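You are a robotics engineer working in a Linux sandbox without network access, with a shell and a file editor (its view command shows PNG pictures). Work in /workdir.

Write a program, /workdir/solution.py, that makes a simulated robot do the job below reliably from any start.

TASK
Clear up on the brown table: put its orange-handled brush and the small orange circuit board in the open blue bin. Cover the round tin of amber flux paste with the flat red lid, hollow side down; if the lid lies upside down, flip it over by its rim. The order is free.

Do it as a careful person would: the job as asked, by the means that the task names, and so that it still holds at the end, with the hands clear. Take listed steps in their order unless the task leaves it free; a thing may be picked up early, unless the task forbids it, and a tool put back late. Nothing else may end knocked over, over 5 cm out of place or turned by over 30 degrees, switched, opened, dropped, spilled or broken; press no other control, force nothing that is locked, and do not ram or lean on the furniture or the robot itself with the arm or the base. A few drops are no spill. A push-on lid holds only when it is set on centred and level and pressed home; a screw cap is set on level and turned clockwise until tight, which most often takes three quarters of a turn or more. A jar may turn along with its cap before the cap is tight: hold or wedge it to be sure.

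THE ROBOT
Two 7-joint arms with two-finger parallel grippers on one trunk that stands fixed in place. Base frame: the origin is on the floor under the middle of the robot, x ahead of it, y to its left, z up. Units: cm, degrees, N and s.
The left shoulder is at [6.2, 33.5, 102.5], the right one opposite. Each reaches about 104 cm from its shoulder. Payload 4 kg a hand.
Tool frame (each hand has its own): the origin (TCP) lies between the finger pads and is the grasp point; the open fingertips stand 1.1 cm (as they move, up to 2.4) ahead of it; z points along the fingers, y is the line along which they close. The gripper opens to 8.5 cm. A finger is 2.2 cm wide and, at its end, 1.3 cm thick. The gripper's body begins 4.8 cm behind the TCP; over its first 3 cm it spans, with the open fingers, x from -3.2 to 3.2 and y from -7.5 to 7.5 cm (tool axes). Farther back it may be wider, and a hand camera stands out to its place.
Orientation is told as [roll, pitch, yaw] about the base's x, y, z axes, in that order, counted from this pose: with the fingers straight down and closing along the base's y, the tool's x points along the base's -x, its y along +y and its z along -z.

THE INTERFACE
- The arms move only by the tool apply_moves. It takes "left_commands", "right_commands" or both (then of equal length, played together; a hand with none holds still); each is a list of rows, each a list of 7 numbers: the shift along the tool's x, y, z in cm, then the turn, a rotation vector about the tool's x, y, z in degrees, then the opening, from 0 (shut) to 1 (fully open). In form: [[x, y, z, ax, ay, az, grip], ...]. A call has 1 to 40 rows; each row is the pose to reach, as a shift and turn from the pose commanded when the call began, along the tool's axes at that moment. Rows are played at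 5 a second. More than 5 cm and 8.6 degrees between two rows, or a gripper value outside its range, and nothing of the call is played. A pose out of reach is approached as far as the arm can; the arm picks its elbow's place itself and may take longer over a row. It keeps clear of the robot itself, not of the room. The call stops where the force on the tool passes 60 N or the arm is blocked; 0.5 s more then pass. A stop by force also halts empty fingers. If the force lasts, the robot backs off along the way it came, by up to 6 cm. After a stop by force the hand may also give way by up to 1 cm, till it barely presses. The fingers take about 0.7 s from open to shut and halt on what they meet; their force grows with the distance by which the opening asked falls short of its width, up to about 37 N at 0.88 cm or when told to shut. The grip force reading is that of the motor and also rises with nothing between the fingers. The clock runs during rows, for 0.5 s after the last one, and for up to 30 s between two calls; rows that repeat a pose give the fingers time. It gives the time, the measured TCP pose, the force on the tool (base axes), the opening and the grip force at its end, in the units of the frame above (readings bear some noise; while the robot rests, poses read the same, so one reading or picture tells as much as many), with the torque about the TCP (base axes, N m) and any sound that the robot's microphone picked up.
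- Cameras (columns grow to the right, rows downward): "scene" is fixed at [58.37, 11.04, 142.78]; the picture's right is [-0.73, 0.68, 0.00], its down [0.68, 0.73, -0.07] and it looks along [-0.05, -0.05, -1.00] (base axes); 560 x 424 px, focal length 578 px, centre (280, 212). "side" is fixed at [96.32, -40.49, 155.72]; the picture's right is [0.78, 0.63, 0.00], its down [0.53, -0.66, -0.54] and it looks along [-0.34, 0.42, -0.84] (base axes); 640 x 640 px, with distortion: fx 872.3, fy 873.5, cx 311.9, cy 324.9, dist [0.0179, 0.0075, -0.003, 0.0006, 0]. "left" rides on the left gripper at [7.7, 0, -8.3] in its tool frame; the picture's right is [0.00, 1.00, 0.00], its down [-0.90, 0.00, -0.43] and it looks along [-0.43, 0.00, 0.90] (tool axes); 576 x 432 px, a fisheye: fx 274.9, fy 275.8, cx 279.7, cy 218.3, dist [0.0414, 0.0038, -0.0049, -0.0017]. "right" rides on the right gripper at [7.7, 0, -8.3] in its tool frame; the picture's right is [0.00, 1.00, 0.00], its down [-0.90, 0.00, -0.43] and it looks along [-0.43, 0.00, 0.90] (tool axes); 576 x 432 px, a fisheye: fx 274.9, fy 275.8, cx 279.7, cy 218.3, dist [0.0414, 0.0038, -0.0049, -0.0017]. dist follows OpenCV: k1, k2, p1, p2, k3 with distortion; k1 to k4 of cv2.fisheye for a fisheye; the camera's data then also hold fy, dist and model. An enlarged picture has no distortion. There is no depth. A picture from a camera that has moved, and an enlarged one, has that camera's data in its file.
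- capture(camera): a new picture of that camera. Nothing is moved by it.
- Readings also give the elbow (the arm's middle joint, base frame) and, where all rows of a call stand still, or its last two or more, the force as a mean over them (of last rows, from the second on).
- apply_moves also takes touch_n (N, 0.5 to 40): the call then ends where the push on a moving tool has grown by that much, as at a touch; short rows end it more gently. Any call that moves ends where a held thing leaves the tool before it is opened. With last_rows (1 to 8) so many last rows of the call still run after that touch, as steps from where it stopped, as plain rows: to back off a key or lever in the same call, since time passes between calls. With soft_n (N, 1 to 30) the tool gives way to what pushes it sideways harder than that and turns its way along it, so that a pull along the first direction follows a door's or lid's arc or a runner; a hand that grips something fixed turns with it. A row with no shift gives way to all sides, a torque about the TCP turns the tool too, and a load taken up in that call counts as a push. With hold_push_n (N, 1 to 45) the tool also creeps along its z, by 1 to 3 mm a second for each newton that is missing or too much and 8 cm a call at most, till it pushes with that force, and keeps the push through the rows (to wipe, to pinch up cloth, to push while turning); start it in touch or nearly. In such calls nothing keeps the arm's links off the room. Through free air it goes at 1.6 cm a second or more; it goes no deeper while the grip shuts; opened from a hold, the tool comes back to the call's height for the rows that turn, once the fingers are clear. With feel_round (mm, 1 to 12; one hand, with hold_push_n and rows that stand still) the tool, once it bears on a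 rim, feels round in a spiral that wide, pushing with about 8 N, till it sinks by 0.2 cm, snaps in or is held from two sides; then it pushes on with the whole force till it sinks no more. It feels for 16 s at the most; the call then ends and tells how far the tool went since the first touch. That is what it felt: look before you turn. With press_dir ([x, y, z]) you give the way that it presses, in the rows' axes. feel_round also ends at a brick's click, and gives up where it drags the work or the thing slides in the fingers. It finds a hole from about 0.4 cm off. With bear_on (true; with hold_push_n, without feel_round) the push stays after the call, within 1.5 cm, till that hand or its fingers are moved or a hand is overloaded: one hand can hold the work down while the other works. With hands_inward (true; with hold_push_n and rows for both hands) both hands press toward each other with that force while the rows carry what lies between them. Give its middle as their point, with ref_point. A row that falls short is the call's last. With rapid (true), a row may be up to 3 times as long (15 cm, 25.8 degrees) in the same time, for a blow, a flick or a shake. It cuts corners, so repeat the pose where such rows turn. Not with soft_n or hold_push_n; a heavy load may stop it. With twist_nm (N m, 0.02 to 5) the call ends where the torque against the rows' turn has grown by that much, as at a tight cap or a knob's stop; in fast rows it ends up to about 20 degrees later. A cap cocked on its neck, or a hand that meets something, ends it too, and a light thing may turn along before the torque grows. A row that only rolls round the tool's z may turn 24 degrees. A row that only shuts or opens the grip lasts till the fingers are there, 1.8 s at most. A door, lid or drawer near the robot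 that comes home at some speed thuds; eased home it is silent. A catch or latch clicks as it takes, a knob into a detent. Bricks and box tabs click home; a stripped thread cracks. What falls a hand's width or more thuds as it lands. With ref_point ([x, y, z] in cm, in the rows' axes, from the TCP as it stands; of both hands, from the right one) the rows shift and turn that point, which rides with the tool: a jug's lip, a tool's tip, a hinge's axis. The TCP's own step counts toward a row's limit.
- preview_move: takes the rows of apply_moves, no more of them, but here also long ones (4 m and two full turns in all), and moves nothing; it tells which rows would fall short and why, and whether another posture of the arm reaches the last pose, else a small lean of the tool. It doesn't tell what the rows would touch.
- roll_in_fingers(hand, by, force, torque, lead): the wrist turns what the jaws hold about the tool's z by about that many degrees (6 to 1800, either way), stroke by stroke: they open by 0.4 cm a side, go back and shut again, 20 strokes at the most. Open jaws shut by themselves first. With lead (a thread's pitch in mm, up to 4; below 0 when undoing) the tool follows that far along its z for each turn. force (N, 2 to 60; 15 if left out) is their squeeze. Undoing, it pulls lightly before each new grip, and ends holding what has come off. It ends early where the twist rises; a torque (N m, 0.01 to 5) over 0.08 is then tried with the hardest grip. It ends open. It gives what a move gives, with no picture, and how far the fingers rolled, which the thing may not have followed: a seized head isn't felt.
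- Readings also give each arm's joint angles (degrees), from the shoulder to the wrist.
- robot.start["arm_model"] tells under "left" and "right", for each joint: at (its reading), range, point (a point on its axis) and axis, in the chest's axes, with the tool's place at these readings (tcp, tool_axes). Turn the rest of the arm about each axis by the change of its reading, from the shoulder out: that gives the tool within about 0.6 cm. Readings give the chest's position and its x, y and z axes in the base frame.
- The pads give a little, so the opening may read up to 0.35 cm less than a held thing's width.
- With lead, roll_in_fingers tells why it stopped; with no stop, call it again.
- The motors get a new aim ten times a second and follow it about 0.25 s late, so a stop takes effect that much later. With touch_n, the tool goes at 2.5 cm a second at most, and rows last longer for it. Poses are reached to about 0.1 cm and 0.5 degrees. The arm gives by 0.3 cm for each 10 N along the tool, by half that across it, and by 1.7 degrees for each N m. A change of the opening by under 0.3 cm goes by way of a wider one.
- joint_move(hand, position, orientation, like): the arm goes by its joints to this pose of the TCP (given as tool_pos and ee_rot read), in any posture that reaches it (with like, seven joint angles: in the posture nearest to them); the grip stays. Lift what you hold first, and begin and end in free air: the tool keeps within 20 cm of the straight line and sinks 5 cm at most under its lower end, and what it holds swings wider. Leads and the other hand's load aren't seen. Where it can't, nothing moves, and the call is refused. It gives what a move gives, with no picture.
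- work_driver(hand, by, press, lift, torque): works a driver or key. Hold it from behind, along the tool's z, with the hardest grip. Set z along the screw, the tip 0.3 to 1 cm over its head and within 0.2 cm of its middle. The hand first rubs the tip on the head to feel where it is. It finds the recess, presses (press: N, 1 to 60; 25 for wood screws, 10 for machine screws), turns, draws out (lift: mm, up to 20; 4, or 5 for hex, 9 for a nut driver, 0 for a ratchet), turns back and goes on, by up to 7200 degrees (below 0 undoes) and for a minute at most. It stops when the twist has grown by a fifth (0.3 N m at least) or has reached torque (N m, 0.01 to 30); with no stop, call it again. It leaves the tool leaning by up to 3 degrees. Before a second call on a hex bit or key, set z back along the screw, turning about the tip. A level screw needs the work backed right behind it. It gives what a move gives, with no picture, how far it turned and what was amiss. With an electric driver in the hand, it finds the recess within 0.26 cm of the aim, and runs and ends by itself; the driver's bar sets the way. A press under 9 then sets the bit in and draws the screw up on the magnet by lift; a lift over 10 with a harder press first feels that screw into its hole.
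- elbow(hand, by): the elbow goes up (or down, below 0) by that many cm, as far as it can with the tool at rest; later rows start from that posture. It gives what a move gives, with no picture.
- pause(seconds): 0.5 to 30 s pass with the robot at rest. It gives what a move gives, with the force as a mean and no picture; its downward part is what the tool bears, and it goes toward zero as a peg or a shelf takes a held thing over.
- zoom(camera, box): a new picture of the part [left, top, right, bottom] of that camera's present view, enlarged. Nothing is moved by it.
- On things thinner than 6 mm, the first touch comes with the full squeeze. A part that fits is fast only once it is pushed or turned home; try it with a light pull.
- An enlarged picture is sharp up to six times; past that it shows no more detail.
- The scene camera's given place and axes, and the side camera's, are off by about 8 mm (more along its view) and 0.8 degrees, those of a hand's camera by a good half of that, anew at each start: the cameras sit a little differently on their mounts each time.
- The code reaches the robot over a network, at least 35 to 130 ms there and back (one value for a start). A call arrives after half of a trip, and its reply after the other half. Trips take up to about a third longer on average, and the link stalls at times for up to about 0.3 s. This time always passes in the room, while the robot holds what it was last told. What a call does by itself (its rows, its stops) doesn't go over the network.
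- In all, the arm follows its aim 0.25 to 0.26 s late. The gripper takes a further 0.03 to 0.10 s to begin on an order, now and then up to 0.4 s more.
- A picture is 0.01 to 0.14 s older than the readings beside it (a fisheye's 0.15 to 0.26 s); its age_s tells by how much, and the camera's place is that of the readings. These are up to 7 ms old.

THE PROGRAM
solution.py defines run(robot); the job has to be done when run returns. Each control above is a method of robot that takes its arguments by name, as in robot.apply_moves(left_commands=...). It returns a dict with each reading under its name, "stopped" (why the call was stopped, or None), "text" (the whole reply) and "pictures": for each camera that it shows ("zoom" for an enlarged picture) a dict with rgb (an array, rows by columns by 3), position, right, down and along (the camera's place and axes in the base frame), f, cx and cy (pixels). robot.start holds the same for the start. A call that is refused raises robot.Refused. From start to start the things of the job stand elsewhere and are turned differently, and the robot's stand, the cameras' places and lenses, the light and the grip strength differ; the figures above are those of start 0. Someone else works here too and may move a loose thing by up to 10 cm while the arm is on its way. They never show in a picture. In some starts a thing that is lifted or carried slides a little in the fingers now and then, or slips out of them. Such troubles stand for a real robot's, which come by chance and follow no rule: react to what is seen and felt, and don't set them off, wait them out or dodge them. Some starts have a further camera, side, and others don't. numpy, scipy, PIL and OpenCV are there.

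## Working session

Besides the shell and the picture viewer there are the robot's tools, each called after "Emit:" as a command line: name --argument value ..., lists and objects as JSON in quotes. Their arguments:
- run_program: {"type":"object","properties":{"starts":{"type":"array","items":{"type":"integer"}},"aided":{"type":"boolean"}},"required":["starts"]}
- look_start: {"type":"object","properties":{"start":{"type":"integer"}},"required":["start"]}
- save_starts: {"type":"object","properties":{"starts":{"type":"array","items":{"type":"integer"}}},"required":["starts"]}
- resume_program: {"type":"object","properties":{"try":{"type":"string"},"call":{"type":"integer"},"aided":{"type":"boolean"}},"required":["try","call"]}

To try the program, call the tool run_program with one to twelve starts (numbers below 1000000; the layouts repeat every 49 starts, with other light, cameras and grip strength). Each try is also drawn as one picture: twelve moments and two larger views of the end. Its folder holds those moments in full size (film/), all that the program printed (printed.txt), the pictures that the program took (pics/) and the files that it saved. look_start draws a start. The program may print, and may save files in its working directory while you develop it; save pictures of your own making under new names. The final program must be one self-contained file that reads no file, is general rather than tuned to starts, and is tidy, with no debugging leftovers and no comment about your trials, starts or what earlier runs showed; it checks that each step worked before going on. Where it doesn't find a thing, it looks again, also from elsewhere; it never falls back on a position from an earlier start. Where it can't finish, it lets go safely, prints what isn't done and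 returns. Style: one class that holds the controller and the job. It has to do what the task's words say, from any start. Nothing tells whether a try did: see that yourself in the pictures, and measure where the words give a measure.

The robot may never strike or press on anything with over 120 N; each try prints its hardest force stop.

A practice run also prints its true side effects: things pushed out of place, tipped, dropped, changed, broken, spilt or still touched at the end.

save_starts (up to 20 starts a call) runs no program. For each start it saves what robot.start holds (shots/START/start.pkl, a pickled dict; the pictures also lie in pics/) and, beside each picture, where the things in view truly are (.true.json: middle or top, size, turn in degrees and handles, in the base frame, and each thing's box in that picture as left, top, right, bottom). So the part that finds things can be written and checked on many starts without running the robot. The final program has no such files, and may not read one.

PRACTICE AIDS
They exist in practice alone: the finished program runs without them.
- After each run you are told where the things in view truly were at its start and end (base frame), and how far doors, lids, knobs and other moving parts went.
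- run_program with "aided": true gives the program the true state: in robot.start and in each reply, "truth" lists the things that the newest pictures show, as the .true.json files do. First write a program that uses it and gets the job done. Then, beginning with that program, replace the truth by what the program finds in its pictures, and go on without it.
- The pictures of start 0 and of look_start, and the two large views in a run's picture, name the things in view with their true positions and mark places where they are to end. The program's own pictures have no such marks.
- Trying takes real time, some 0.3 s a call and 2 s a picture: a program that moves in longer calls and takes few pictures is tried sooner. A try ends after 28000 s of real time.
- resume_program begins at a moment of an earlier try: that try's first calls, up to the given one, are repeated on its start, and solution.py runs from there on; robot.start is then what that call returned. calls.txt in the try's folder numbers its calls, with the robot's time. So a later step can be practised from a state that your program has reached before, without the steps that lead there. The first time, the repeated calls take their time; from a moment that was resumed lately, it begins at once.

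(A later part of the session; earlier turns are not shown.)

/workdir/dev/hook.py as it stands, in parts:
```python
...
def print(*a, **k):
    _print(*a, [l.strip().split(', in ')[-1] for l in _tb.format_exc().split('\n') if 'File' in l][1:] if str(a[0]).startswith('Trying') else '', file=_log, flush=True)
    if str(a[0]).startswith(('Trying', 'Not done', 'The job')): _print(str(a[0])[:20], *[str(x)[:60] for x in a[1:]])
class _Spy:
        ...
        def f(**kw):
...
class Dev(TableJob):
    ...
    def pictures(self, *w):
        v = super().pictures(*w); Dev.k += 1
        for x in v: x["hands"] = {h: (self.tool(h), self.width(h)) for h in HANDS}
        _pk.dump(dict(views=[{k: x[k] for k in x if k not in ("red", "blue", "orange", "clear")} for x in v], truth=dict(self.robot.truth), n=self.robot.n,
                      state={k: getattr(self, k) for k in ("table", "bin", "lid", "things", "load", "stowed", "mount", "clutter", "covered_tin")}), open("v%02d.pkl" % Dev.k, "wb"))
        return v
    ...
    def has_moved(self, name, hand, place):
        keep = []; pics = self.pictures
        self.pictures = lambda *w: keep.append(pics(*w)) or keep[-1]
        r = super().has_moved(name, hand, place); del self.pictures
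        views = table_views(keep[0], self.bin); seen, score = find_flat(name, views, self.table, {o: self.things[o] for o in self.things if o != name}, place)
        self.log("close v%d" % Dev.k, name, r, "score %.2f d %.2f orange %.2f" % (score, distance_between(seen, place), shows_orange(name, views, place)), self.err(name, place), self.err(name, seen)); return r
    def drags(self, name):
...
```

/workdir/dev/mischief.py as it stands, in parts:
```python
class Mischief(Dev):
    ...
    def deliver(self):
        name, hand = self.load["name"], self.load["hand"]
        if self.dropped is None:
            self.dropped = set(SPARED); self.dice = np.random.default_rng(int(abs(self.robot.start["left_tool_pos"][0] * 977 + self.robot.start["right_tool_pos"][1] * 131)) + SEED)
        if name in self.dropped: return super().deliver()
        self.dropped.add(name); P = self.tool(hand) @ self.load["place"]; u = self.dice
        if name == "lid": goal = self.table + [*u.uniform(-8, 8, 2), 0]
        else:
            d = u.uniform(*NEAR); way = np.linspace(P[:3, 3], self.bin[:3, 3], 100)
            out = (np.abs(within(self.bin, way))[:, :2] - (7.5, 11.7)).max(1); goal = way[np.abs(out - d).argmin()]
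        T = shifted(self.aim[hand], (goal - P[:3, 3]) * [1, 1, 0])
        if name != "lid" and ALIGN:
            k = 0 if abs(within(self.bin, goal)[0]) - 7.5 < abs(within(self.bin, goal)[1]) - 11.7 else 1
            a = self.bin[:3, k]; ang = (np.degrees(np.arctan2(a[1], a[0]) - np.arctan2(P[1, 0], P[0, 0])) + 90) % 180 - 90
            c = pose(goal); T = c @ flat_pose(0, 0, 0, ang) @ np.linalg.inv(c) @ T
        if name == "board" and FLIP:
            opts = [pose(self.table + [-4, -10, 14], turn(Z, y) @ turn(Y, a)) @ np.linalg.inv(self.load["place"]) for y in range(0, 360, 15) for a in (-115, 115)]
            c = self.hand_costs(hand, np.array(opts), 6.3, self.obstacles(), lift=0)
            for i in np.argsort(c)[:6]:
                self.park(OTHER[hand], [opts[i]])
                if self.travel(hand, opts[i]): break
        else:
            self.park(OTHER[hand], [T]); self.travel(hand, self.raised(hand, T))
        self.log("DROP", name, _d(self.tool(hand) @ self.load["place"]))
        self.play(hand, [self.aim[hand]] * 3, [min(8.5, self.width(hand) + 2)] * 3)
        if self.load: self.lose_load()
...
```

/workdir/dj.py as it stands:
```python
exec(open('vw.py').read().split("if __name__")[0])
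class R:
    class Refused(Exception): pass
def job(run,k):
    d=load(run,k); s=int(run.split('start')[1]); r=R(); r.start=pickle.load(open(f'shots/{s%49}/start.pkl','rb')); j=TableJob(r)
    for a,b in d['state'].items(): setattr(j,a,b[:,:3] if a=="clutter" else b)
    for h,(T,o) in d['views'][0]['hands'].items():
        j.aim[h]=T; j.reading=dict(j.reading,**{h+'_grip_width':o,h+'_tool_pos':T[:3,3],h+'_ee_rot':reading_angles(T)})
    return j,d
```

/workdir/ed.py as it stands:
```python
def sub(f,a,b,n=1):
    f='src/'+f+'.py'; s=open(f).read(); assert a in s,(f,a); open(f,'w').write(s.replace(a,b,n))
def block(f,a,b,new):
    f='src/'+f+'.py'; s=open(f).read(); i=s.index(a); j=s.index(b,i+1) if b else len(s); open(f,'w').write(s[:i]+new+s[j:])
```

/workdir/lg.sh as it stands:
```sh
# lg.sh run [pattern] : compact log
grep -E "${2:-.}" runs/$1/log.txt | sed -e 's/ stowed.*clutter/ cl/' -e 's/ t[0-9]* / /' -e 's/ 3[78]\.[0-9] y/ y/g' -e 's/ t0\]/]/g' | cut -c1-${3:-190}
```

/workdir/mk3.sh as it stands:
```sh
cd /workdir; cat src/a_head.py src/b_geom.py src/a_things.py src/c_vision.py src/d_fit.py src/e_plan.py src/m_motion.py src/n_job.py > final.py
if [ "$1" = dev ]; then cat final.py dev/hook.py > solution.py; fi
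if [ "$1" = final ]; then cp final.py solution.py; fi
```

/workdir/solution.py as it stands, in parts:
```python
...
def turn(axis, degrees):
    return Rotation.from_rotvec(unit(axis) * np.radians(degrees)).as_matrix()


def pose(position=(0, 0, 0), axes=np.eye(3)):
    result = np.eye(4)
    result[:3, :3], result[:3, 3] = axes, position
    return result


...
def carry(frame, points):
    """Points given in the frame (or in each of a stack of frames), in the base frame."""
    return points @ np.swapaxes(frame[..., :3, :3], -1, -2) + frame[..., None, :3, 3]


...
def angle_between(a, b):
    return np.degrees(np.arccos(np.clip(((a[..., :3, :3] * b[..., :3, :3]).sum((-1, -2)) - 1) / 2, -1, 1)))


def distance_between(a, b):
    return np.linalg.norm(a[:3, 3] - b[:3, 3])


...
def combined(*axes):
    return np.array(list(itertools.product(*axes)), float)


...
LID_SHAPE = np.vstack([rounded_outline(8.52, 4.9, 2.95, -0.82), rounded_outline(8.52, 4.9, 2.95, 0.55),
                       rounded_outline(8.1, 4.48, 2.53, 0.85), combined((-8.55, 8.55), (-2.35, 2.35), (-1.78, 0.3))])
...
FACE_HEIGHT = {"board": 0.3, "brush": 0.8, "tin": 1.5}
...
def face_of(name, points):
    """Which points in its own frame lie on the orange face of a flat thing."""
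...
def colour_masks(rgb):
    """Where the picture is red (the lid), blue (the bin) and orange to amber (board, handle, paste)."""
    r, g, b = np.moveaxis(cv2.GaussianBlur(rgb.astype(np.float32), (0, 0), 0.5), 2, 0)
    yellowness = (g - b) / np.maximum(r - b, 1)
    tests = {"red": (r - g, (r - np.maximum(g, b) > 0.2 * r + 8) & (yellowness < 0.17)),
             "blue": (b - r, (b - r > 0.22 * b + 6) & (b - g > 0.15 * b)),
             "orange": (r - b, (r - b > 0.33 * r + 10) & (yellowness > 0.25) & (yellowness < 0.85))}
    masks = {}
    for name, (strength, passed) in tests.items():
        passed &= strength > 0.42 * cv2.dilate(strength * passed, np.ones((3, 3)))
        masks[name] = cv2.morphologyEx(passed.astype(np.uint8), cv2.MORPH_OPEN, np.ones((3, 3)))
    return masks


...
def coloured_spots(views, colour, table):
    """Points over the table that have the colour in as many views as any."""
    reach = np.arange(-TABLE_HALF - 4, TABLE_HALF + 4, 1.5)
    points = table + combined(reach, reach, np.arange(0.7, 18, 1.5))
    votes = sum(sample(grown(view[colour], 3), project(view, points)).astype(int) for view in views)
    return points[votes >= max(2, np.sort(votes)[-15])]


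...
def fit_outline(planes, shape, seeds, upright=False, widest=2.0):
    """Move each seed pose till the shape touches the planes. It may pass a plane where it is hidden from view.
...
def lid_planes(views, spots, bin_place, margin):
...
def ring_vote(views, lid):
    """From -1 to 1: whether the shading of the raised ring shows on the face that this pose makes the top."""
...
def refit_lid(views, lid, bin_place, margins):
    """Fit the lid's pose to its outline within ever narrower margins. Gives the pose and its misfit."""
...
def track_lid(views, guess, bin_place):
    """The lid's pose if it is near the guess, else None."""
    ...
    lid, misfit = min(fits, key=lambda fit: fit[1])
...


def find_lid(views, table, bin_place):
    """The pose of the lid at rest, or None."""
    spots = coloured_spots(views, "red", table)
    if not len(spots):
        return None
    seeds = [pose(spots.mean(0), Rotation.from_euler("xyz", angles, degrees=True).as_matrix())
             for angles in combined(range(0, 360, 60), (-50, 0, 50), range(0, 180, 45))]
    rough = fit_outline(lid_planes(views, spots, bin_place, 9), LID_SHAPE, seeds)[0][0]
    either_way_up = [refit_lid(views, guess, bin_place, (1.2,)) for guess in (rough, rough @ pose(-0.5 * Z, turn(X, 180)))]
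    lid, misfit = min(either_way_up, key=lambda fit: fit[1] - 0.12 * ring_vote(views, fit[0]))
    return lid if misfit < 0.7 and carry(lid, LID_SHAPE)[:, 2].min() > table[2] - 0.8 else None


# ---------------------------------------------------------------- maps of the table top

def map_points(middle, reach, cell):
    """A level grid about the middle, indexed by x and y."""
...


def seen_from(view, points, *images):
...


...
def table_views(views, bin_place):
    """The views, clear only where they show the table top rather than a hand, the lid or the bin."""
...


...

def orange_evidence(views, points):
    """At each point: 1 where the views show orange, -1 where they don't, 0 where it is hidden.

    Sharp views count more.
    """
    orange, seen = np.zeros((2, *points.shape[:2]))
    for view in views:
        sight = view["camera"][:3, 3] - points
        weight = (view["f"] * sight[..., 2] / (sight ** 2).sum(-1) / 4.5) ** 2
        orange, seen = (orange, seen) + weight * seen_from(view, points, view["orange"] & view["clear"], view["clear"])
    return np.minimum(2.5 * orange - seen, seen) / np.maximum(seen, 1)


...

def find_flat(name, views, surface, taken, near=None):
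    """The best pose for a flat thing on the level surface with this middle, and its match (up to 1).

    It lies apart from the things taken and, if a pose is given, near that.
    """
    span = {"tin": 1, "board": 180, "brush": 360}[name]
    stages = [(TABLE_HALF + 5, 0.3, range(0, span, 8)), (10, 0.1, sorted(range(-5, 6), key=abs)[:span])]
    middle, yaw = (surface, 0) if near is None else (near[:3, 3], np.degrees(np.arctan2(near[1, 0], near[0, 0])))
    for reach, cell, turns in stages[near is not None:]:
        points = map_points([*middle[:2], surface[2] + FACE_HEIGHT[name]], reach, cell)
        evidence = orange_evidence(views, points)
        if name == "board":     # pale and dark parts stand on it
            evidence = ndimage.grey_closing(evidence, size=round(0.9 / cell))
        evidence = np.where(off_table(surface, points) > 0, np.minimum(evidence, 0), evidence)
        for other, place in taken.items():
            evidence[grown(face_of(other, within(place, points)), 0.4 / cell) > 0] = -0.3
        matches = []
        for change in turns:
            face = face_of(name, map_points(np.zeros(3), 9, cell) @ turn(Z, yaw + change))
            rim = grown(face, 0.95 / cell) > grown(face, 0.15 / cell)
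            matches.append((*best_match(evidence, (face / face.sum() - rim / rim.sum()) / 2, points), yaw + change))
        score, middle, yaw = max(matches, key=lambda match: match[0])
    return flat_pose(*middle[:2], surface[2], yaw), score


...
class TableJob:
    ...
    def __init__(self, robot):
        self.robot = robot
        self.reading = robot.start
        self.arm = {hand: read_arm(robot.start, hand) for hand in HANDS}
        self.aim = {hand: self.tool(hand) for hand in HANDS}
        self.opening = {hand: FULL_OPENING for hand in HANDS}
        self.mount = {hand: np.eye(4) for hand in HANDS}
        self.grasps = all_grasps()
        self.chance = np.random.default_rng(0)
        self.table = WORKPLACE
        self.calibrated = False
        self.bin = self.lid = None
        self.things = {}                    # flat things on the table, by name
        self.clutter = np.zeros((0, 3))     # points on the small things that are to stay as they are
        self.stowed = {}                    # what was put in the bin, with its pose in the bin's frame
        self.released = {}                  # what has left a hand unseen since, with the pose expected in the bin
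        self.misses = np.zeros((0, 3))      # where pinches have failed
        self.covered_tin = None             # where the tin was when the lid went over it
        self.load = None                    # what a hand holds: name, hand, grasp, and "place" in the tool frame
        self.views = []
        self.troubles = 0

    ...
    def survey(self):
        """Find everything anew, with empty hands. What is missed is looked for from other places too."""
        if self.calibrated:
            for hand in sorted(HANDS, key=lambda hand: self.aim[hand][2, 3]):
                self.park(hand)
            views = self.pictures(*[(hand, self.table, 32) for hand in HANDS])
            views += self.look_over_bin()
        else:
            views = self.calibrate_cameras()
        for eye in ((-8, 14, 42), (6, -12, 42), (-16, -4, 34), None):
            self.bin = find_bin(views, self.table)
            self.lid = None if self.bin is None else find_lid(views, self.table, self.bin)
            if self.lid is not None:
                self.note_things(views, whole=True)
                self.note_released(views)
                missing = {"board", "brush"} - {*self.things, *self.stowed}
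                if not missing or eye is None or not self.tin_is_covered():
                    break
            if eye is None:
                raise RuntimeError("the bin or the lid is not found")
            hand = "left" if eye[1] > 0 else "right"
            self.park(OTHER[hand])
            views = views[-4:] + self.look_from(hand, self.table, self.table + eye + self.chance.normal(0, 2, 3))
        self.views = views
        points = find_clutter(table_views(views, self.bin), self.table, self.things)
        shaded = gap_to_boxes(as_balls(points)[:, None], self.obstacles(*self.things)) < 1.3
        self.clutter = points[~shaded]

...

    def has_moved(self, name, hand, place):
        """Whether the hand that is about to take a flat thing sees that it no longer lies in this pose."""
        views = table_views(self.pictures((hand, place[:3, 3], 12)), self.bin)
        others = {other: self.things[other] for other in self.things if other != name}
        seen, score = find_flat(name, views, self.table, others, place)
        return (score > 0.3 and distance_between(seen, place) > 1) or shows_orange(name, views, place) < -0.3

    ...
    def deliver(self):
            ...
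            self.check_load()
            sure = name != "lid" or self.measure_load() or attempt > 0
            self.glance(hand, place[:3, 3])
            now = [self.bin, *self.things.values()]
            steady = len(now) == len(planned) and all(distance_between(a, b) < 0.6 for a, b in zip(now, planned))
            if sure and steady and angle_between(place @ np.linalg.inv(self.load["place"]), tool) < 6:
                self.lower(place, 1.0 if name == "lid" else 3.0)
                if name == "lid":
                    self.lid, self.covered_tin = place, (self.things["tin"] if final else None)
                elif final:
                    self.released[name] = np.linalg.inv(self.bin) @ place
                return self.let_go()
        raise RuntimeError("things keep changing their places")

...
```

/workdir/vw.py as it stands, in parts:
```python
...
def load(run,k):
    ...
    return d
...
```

```bash
cd /workdir && python3 - <<'EOF'
from ed import *
block('d_fit','def find_lid(','# ---------------------------------------------------------------- maps','''def either_way_up(views, guess, bin_place, known=None):
    """Fit the lid near the guess with the side up that its outline and shading, and a known pose, speak for."""
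    def badness(fit):
        lid, misfit = fit
        as_known = known is not None and distance_between(lid, known) < 2 and lid[:3, 2] @ known[:3, 2] > 0.9
        return misfit - 0.12 * ring_vote(views, lid) - 0.2 * as_known

    sides = (guess, guess @ pose(-0.5 * Z, turn(X, 180)))
    return min((refit_lid(views, side, bin_place, (1.2,)) for side in sides), key=badness)


def find_lid(views, table, bin_place, known):
    """The pose of the lid at rest, or None."""
    spots = coloured_spots(views, "red", table)
    if not len(spots):
        return None
    seeds = [pose(spots.mean(0), Rotation.from_euler("xyz", angles, degrees=True).as_matrix())
             for angles in combined(range(0, 360, 60), (-50, 0, 50), range(0, 180, 45))]
    rough = fit_outline(lid_planes(views, spots, bin_place, 9), LID_SHAPE, seeds)[0][0]
    lid, misfit = either_way_up(views, rough, bin_place, known)
    return lid if misfit < 0.7 and carry(lid, LID_SHAPE)[:, 2].min() > table[2] - 0.8 else None


''')
sub('m_motion','find_lid(views, self.table, self.bin)','find_lid(views, self.table, self.bin, self.known_lid)')
sub('m_motion','''        self.covered_tin = None  ''','''        self.known_lid = None               # the lid's pose as last seen from close by or laid down
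        self.covered_tin = None  ''')
sub('n_job','''        if name == "lid":
            seen = track_lid(views, place, self.bin)
            if seen is not None and distance_between(seen, place) < 0.8 and angle_between(seen, place) < 8:
                seen = refit_lid(views * 2 + self.views, seen, self.bin, (0.8,))[0]
        else:
            seen = self.things.get(name)
''','''        seen = self.confirm_lid(views) if name == "lid" else self.things.get(name)
''')
sub('m_motion','''    def has_moved(self''','''    def confirm_lid(self, close_views):
        """The pose of the lid at rest, made more exact by views from close by; None if it isn't there."""
        views = close_views * 2 + self.views
        self.known_lid = either_way_up(views, self.lid, self.bin)[0]
        if self.known_lid[:3, 2] @ self.lid[:3, 2] < 0:
            raise RuntimeError("the lid lies the other way up")
        seen = track_lid(close_views, self.lid, self.bin)
        if seen is not None and distance_between(seen, self.lid) < 0.8 and angle_between(seen, self.lid) < 8:
            return refit_lid(views, seen, self.bin, (0.8,))[0]
        return seen

    def has_moved(self''')
sub('n_job','''                    self.lid, self.covered_tin = place, (self.things["tin"] if final else None)
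''','''                    self.lid = self.known_lid = place
                    self.covered_tin = self.things["tin"] if final else None
''')
s=open('dev/mischief.py').read()
s=s.replace("[-4, -10, 14]","[-4, -8, 22]").replace("for a in (-115, 115)","for a in (-120, -105, 105, 120)")
open('dev/mischief.py','w').write(s)
EOF
sh mk3.sh dev; (cat dev/mischief.py; echo 'SPARED, SEED, NEAR, ALIGN, FLIP = ["brush", "lid"], 2, (2.0, 4.0), False, True') >> solution.py
```

```text
(no output)
```

Emit:
run_program --starts '[27,23,36]' --aided true

```text
start 27: the program ran to its end; ended at 311 s after 181 calls; force stops 0; side effects: none; picture: runs/031_start27/film.png
truly, at the start (base frame, cm): flat brush middle [49.1, -7.3, 38.5], turned 16.0 degrees; parts bin middle [64.7, 8.6, 44.2], turned 108.0 degrees; audio board middle [55.1, -12.5, 38.7], turned -89.0 degrees; lid middle [59.2, 7.5, 51.8], turned -90.0 degrees; tin of flux paste middle [67.5, -16.3, 38.8], turned 12.0 degrees; fan rotor middle [56.3, -48.0, 39.4], turned to -0.0 degrees (shut 0.0, open 360.0); piece of sleeving middle [44.7, -15.4, 38.3]; brass lug middle [49.5, -11.2, 38.1], turned -89.0 degrees; fan head middle [63.5, -50.5, 37.3], turned to -0.0 degrees (shut 0.0, open 25.0)
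truly, at the end (base frame, cm): flat brush middle [64.7, 8.5, 38.9], turned 19.0 degrees; parts bin middle [64.7, 8.6, 44.2], turned 108.0 degrees; audio board middle [65.8, 9.0, 40.2], turned -102.0 degrees; lid middle [67.6, -16.3, 39.6], turned -90.0 degrees; tin of flux paste middle [67.5, -16.3, 38.8], turned 12.0 degrees; piece of sleeving middle [44.7, -15.4, 38.3]; brass lug middle [49.1, -11.3, 38.1], turned -88.0 degrees; screw middle [42.2, -7.4, 38.3], turned -170.0 degrees
truly, parts that move: fan rotor turns from 0 (shut) to 360 (open) degrees: -0 at the start, -0 to -0 on the way, -0 at the end; fan head turns from 0 (shut) to 25 (open) degrees: -0 at the start, -0 to -0 on the way, -0 at the end
Trying again: the board has left the fingers
The job is done.

start 23: the program ran to its end; ended at 295 s after 182 calls; force stops 0; side effects: none; picture: runs/031_start23/film.png
truly, at the start (base frame, cm): flat brush middle [49.1, -7.3, 38.5], turned 16.0 degrees; parts bin middle [63.4, 11.4, 44.2], turned -82.0 degrees; audio board middle [53.7, -17.1, 38.7], turned 97.0 degrees; lid middle [59.9, 8.6, 46.1], turned -82.0 degrees; tin of flux paste middle [67.8, -6.4, 38.8], turned -83.0 degrees; piece of sleeving middle [44.7, -15.4, 38.3]; brass lug middle [49.5, -11.2, 38.1], turned -89.0 degrees; screw middle [42.2, -7.4, 38.3], turned -170.0 degrees; fan rotor middle [56.3, -48.0, 39.4], turned to -0.0 degrees (shut 0.0, open 360.0)
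truly, at the end (base frame, cm): flat brush middle [63.1, 12.0, 38.9], turned 23.0 degrees; parts bin middle [63.4, 11.3, 44.2], turned -82.0 degrees; audio board middle [60.5, 11.1, 40.1], turned 127.0 degrees; lid middle [67.9, -6.3, 39.8], turned -120.0 degrees; tin of flux paste middle [67.8, -6.4, 38.8], turned -83.0 degrees; piece of sleeving middle [44.7, -15.4, 38.3]; brass lug middle [49.5, -11.2, 38.1], turned -89.0 degrees; screw middle [42.2, -7.4, 38.3], turned -170.0 degrees
truly, parts that move: fan rotor turns from 0 (shut) to 360 (open) degrees: -0 at the start, -0 to -0 on the way, -0 at the end; fan head turns from 0 (shut) to 25 (open) degrees: -0 at the start, -0 to -0 on the way, -0 at the end; small pliers handle turns from 0 (shut) to 30 (open) degrees: 0 at the start, 0 to 0 on the way, 0 at the end
Trying again: the board has left the fingers
The job is done.

start 36: the program ran to its end; ended at 306 s after 179 calls; force stops 0; side effects: none; picture: runs/031_start36/film.png
truly, at the start (base frame, cm): flat brush middle [49.1, -2.3, 38.5], turned 16.0 degrees; parts bin middle [67.2, 18.5, 44.2], turned 87.0 degrees; audio board middle [57.6, -12.8, 38.7], turned 5.0 degrees; lid middle [58.3, 7.3, 46.0], turned -83.0 degrees; tin of flux paste middle [67.9, -1.4, 38.8], turned 113.0 degrees; piece of sleeving middle [44.7, -10.4, 38.3]; brass lug middle [49.5, -6.2, 38.1], turned -89.0 degrees; screw middle [42.2, -2.4, 38.3], turned -170.0 degrees
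truly, at the end (base frame, cm): flat brush middle [67.3, 18.6, 38.9], turned -2.0 degrees; parts bin middle [67.3, 18.5, 44.2], turned 87.0 degrees; audio board middle [50.5, 3.1, 38.4], turned -148.0 degrees; lid middle [67.9, -1.5, 39.8], turned 72.0 degrees; tin of flux paste middle [67.9, -1.4, 38.8], turned 113.0 degrees; piece of sleeving middle [44.7, -10.4, 38.3]; brass lug middle [49.5, -6.2, 38.1], turned -89.0 degrees; fan rotor middle [56.3, -43.0, 39.4], turned to -0.0 degrees (shut 0.0, open 360.0); screw middle [42.2, -2.4, 38.3], turned -170.0 degrees
truly, parts that move: fan rotor turns from 0 (shut) to 360 (open) degrees: -0 at the start, -0 to -0 on the way, -0 at the end; fan head turns from 0 (shut) to 25 (open) degrees: -0 at the start, -0 to -0 on the way, -0 at the end; small pliers handle turns from 0 (shut) to 30 (open) degrees: 0 at the start, 0 to 0 on the way, 0 at the end
Trying again: the brush has been moved
Trying again: the board has left the fingers
Not done: the board
```

```bash
cd /workdir && for s in 27 23 36; do echo == $s; sh lg.sh 031_start$s . 170 | sed -n '/DROP board/,$p' | head -12; done; python3 - <<'EOF'
import pickle,glob
for s in (27,23,36):
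    print([ (f[-7:-4],pickle.load(open(f,'rb'))['truth']['audio board']['tilt']) for f in sorted(glob.glob(f'/workdir/runs/031_start{s}/v*.pkl'))[-7:]])
EOF
ls runs/031_start36/*.pkl | tail -1; tail -12 vw.py
```

```text
== 27
#128 DROP board [55.0 -12.4 53.1 y1] 
Trying again: the board has left the fingers ['deliver', 'lose_load']
#139 survey v19 bi li bo cl 98 
#139 fetch board ['11.0 l T', '11.0 r T', '11.1 r T'] 
#147 glance v20 bi li bo 
#150 close v21 board False score 0.85 d 0.14 orange 0.47 (e-0.05,0.00) (e-0.15,-0.10) 
#150 pinch left tool [56.1 -12.1 39.6 y1 t161] in thing [0.92 0.   2.05] [ 0.33  0.   -0.95]  
#152   feel True short [-0.09 -0.    0.47] 
#154   felt [ 0.07  0.   -0.2 ] w 6.26 
#161 glance v22 bi li 
#161 lower board [66.1 9.1 y-11] tool [67.0 8.7 40.7 y-11 t161] 
#164   feel True short [-0.14  0.02  1.39] 
== 23
#130 DROP board [53.6 -17.3 53.1 y7] 
Trying again: the board has left the fingers ['deliver', 'lose_load']
#141 survey v19 bi li bo cl 103 
#141 fetch board ['9.8 r T', '11.1 r T', '11.3 r T'] 
#150 glance v20 bi li bo 
#153 close v21 board False score 0.86 d 0.00 orange 0.51 (e-0.15,-0.05) (e-0.15,-0.05) 
#153 pinch right tool [54.4 -17.1 39.6 y7 t161] in thing [0.92 0.   2.05] [ 0.33  0.   -0.95]  
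#155   feel True short [-0.1  -0.03  0.4 ] 
   #156 stop: stopped in row 5 (right hand): the held thing left the tool; the commanded pose is now the 
#157   felt [ 0.09  0.01 -0.25] w 6.28 
#164 glance v22 bi li 
#164 lower board [60.4 10.9 y39] tool [61.2 11.6 40.8 y39 t161] 
== 36
#147 DROP board [51.6 -3.9 60.1 y120 t120] 
Trying again: the board has left the fingers ['deliver', 'lose_load']
#177 survey v26 bi li cl 997 
Not done: the board is not seen in the bin 
#179 end 
[('v18', 0), ('v19', 0), ('v20', 0), ('v21', 0), ('v22', 0), ('v23', 1), ('v24', 1)]
[('v18', 0), ('v19', 0), ('v20', 0), ('v21', 0), ('v22', 0), ('v23', 3), ('v24', 3)]
[('v20', 0), ('v21', 0), ('v22', 175), ('v23', 175), ('v24', 175), ('v25', 175), ('v26', 175)]
runs/031_start36/v26.pkl
def sheet(ims,cols,out='v1.png',H=480):
    ims=[cv2.resize(i,(int(i.shape[1]*H/i.shape[0]),H),interpolation=cv2.INTER_AREA) for i in ims]
    W=max(i.shape[1] for i in ims); ims=[cv2.copyMakeBorder(i,0,0,0,W-i.shape[1],0) for i in ims]
    while len(ims)%cols: ims.append(ims[0]*0)
    cv2.imwrite(out,np.vstack([np.hstack(ims[i:i+cols]) for i in range(0,len(ims),cols)]))
if __name__=='__main__':
    ims=[]; H=int(os.environ.get('H',480))
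    for a in sys.argv[1:]:
        p=a.split(':'); d=load(p[0],p[1])
        for i,v in enumerate(d['views']):
            if len(p)<3 or str(i) in p[2]: ims.append(draw(v,d['state'],hands=len(p)>2 and 'h' in p[2]) if not(len(p)>2 and 'r' in p[2]) else v['rgb'][...,::-1])
    sheet(ims,min(len(ims),int(os.environ.get('C',3))),H=H)
```

```bash
cd /workdir && H=420 C=3 python3 vw.py 031_start36:22:01r 031_start36:23:0r
```

```text
(no output)
```

View /workdir/v1.png

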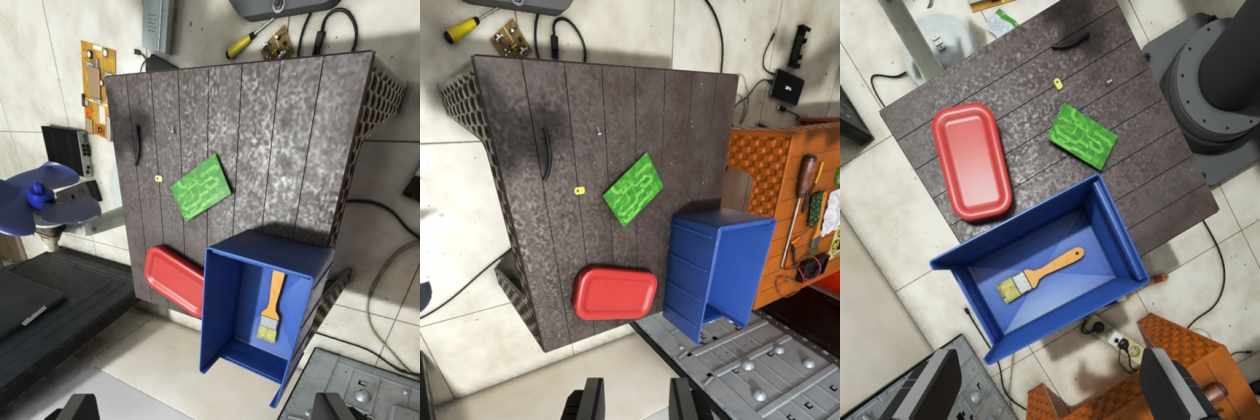

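```bash
cd /workdir && python3 - <<'EOF'
from ed import *
sub('d_fit','''    """Where the picture is red (the lid), blue (the bin) and orange to amber (board, handle, paste)."""''','''    """Where the picture is red (lid), blue (bin), orange to amber (board, handle, paste), green (board's back)."""''')
sub('d_fit','''             "orange": (r - b,''','''             "green": (g - b, (g - b > 0.3 * g + 10) & (g - r > 0.15 * g + 5)),
             "orange": (r - b,''')
block('d_fit','def orange_evidence(','def find_flat(','''def face_evidence(name, views, points):
    """At each point: 1 where the views show the colour of the thing's face, -1 where not, 0 where it is hidden.

    Sharp views count more. A board that has fallen on its parts shows its back, a little higher up.
    """
    coloured, seen = np.zeros((2, *points.shape[:2]))
    for view in views:
        sight = view["camera"][:3, 3] - points
        weight = (view["f"] * sight[..., 2] / (sight ** 2).sum(-1) / 4.5) ** 2
        face, clear = seen_from(view, points, view["orange"] & view["clear"], view["clear"])
        if name == "board":
            face += seen_from(view, points + 0.6 * Z, view["green"] & view["clear"])[0]
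        coloured, seen = coloured + weight * face, seen + weight * clear
    return np.minimum(2.5 * coloured - seen, seen) / np.maximum(seen, 1)


def shows_face(name, views, place):
    """From -1 to 1: how far the views show a flat thing's colour where its face would be in this pose."""
    points = map_points(FACE_HEIGHT[name] * Z, 8, 0.2)
    return face_evidence(name, views, carry(place, points))[face_of(name, points * 1.3)].mean()


''')
sub('d_fit','evidence = orange_evidence(views, points)','evidence = face_evidence(name, views, points)')
sub('m_motion','shows_orange','shows_face',9)
s=open('dev/hook.py').read().replace('shows_orange','shows_face').replace('"orange", "clear")','"orange", "green", "clear")'); open('dev/hook.py','w').write(s)
EOF
grep -n "orange" src/*.py | cut -c1-140; sh mk3.sh dev; (cat dev/mischief.py; echo 'SPARED, SEED, NEAR, ALIGN, FLIP = ["brush", "lid"], 2, (2.0, 4.0), False, True') >> solution.py; cat > t20.py <<'EOF'
exec(open('dj.py').read())
j,d=job('031_start36',23); views=load('031_start36',22)['views']+d['views']
P,s=find_flat('board',table_views(views,j.bin),j.table,{}); print(P[:3,3],np.degrees(np.arctan2(P[1,0],P[0,0])),s,d['truth']['audio board'])
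EOF
python3 t20.py
```

```text
src/a_things.py:102:    """Which points in its own frame lie on the orange face of a flat thing."""
src/d_fit.py:4:    """Where the picture is red (lid), blue (bin), orange to amber (board, handle, paste), green (board's back)."""
src/d_fit.py:10:             "orange": (r - b, (r - b > 0.33 * r + 10) & (yellowness > 0.25) & (yellowness < 0.85))}
src/d_fit.py:262:        face, clear = seen_from(view, points, view["orange"] & view["clear"], view["clear"])
[50.45  3.2  37.99] 122.0 0.9239149 {'name': 'audio board', 'centre': [50.5, 3.1, 38.4], 'size': [6.3, 10.2, 1.4], 'yaw': -148.0, 'tilt': 175, 'foot_top_z': [37.2, 39.6]}
```

Emit:
run_program --starts '[36,85]' --aided true

```text
start 36: the program ran to its end; ended at 328 s after 182 calls; force stops 0; side effects: none; picture: runs/032_start36/film.png
truly, at the start (base frame, cm): flat brush middle [49.1, -2.3, 38.5], turned 16.0 degrees; parts bin middle [67.2, 18.5, 44.2], turned 87.0 degrees; audio board middle [57.6, -12.8, 38.7], turned 5.0 degrees; lid middle [58.3, 7.3, 46.0], turned -83.0 degrees; tin of flux paste middle [67.9, -1.4, 38.8], turned 113.0 degrees; piece of sleeving middle [44.7, -10.4, 38.3]; brass lug middle [49.5, -6.2, 38.1], turned -89.0 degrees; screw middle [42.2, -2.4, 38.3], turned -170.0 degrees
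truly, at the end (base frame, cm): flat brush middle [67.3, 19.4, 38.9], turned 12.0 degrees; parts bin middle [67.2, 18.5, 44.2], turned 87.0 degrees; audio board middle [67.3, 18.7, 39.3], turned -139.0 degrees; lid middle [68.2, -1.4, 39.8], turned 71.0 degrees; tin of flux paste middle [67.9, -1.4, 38.8], turned 113.0 degrees; piece of sleeving middle [44.7, -10.4, 38.3]; brass lug middle [49.5, -6.2, 38.1], turned -89.0 degrees; fan rotor middle [56.3, -43.0, 39.4], turned to -0.0 degrees (shut 0.0, open 360.0)
truly, parts that move: fan rotor turns from 0 (shut) to 360 (open) degrees: -0 at the start, -0 to -0 on the way, -0 at the end; fan head turns from 0 (shut) to 25 (open) degrees: -0 at the start, -0 to -0 on the way, -0 at the end; small pliers handle turns from 0 (shut) to 30 (open) degrees: 0 at the start, 0 to 0 on the way, 0 at the end
Trying again: the board has left the fingers
The job is done.

start 85: the program ran to its end; ended at 344 s after 204 calls; force stops 0; side effects: none; picture: runs/032_start85/film.png
truly, at the start (base frame, cm): flat brush middle [49.1, -2.3, 38.5], turned 16.0 degrees; parts bin middle [67.2, 18.5, 44.2], turned 87.0 degrees; audio board middle [57.6, -12.8, 38.7], turned 5.0 degrees; lid middle [58.3, 7.3, 46.0], turned -83.0 degrees; tin of flux paste middle [67.9, -1.4, 38.8], turned 113.0 degrees; piece of sleeving middle [44.7, -10.4, 38.3]; brass lug middle [49.5, -6.2, 38.1], turned -89.0 degrees; fan rotor middle [56.3, -43.0, 39.4], turned to -0.0 degrees (shut 0.0, open 360.0); screw middle [42.2, -2.4, 38.3], turned -170.0 degrees
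truly, at the end (base frame, cm): flat brush middle [67.2, 18.4, 38.9], turned -3.0 degrees; parts bin middle [67.2, 18.5, 44.2], turned 87.0 degrees; audio board middle [70.3, 18.5, 40.2], turned 58.0 degrees; lid middle [68.2, -1.7, 39.8], turned 66.0 degrees; tin of flux paste middle [67.9, -1.4, 38.8], turned 113.0 degrees; piece of sleeving middle [44.7, -10.4, 38.3]; brass lug middle [49.5, -6.2, 38.1], turned -89.0 degrees; fan rotor middle [56.3, -43.0, 39.4], turned to -0.0 degrees (shut 0.0, open 360.0); screw middle [42.2, -2.4, 38.3], turned -170.0 degrees
truly, parts that move: fan rotor turns from 0 (shut) to 360 (open) degrees: -0 at the start, -0 to -0 on the way, -0 at the end; fan head turns from 0 (shut) to 25 (open) degrees: -0 at the start, -0 to -0 on the way, -0 at the end
Trying again: the board has left the fingers
Trying again: the board has left the fingers
The job is done.
```

```bash
cd /workdir && for s in 36 85; do echo == $s; sh lg.sh 032_start$s 'DROP|stop|close|felt|Trying|survey' 150 | sed -n '/DROP board/,$p' | head -14; done; sh lg.sh 031_start36 'close|Trying' 150 | head -3; sh lg.sh 032_start36 'close|Trying' 150 | head -2
```

```text
== 36
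#129 DROP board [51.9 -4.0 59.9 y120 t120] 
Trying again: the board has left the fingers ['deliver', 'lose_load']
#145 survey v19 bi li board[47.9 -0.1 y133](e-0.05,0.00) cl 91 
#154 close v21 board False score 0.96 d 0.00 orange 0.96 (e-0.15,-0.00) (e-0.15,-0.00) 
#158   felt [ 0.01 -0.01 -0.1 ] w 6.27 
#180 survey v24 bi li cl 107 
== 85
#76 close v12 brush True score 0.84 d 2.95 orange -0.09 (e2.65,1.40) (e0.05,0.00) 
Trying again: the brush has been moved ['begin_next', 'fetch', 'fetch']
#99 close v16 brush False score 0.89 d 0.10 orange 0.98 (e0.05,0.00) (e-0.05,0.00) 
#79 close v12 brush False score 0.85 d 0.14 orange 0.95 (e0.05,0.00) (e-0.05,-0.10) 
#119 close v17 board False score 0.81 d 0.00 orange 0.50 (e-0.15,0.10) (e-0.15,0.10) 
```

```bash
cd /workdir && sh lg.sh 032_start85 'stop|close|felt|Trying|survey|fetch|short [0-9]' 150 | sed -n '/fetch board/,$p' | head -20
```

```text
#103 fetch board ['12.8 l T', '13.1 l T', '14.1 l T'] 
#114 close v17 board False score 0.82 d 0.10 orange 0.45 (e-0.15,0.00) (e-0.05,0.00) 
#118   felt [ 0.01 -0.11 -0.21] w 6.29 
   #120 stop: stopped in row 9 (left hand): the held thing left the tool; the commanded pose is now the  
#120   short 5.8 cm 0.3 deg [ 49.4  91.6  32.8  60.9  85.5 -44.8 -68.3] [] 
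Trying again: the board has left the fingers ['begin_next', 'fetch', 'fetch', 'lift_out', 'must_move', 'must_move', 'move', 'play', 'play', 'lose_load
#132 survey v19 bi li board[55.9 -13.5 y94](e-0.25,0.10) cl 110 
#132 fetch board ['13.3 l T', '13.4 l T', '14.0 l T'] 
#143 close v21 board False score 0.80 d 0.00 orange 0.49 (e-0.05,0.00) (e-0.05,0.00) 
#147   felt [ 0.   -0.05 -0.15] w 6.29 
   #151 stop: stopped in row 16 (left hand): the held thing left the tool; the commanded pose is now the 
Trying again: the board has left the fingers ['deliver', 'travel', 'travel', 'move', 'play', 'play', 'lose_load']
#162 survey v23 bi lid[68.1 -1.7 40.0 y-113 t2](e-0.07,0.03,0.18 t0) board[58.1 -9.9 y97](e-0.15,0.00) cl 110 
#162 fetch board ['17.5 l T', '17.9 l T', '18.4 l T'] 
#173 close v25 board False score 0.76 d 0.10 orange 0.50 (e-0.05,0.00) (e-0.05,-0.10) 
#177   felt [ 0.02 -0.14 -0.27] w 6.28 
#202 survey v28 bi li cl 116 
```

```bash
cd /workdir && sh mk3.sh dev
```

```text
(no output)
```

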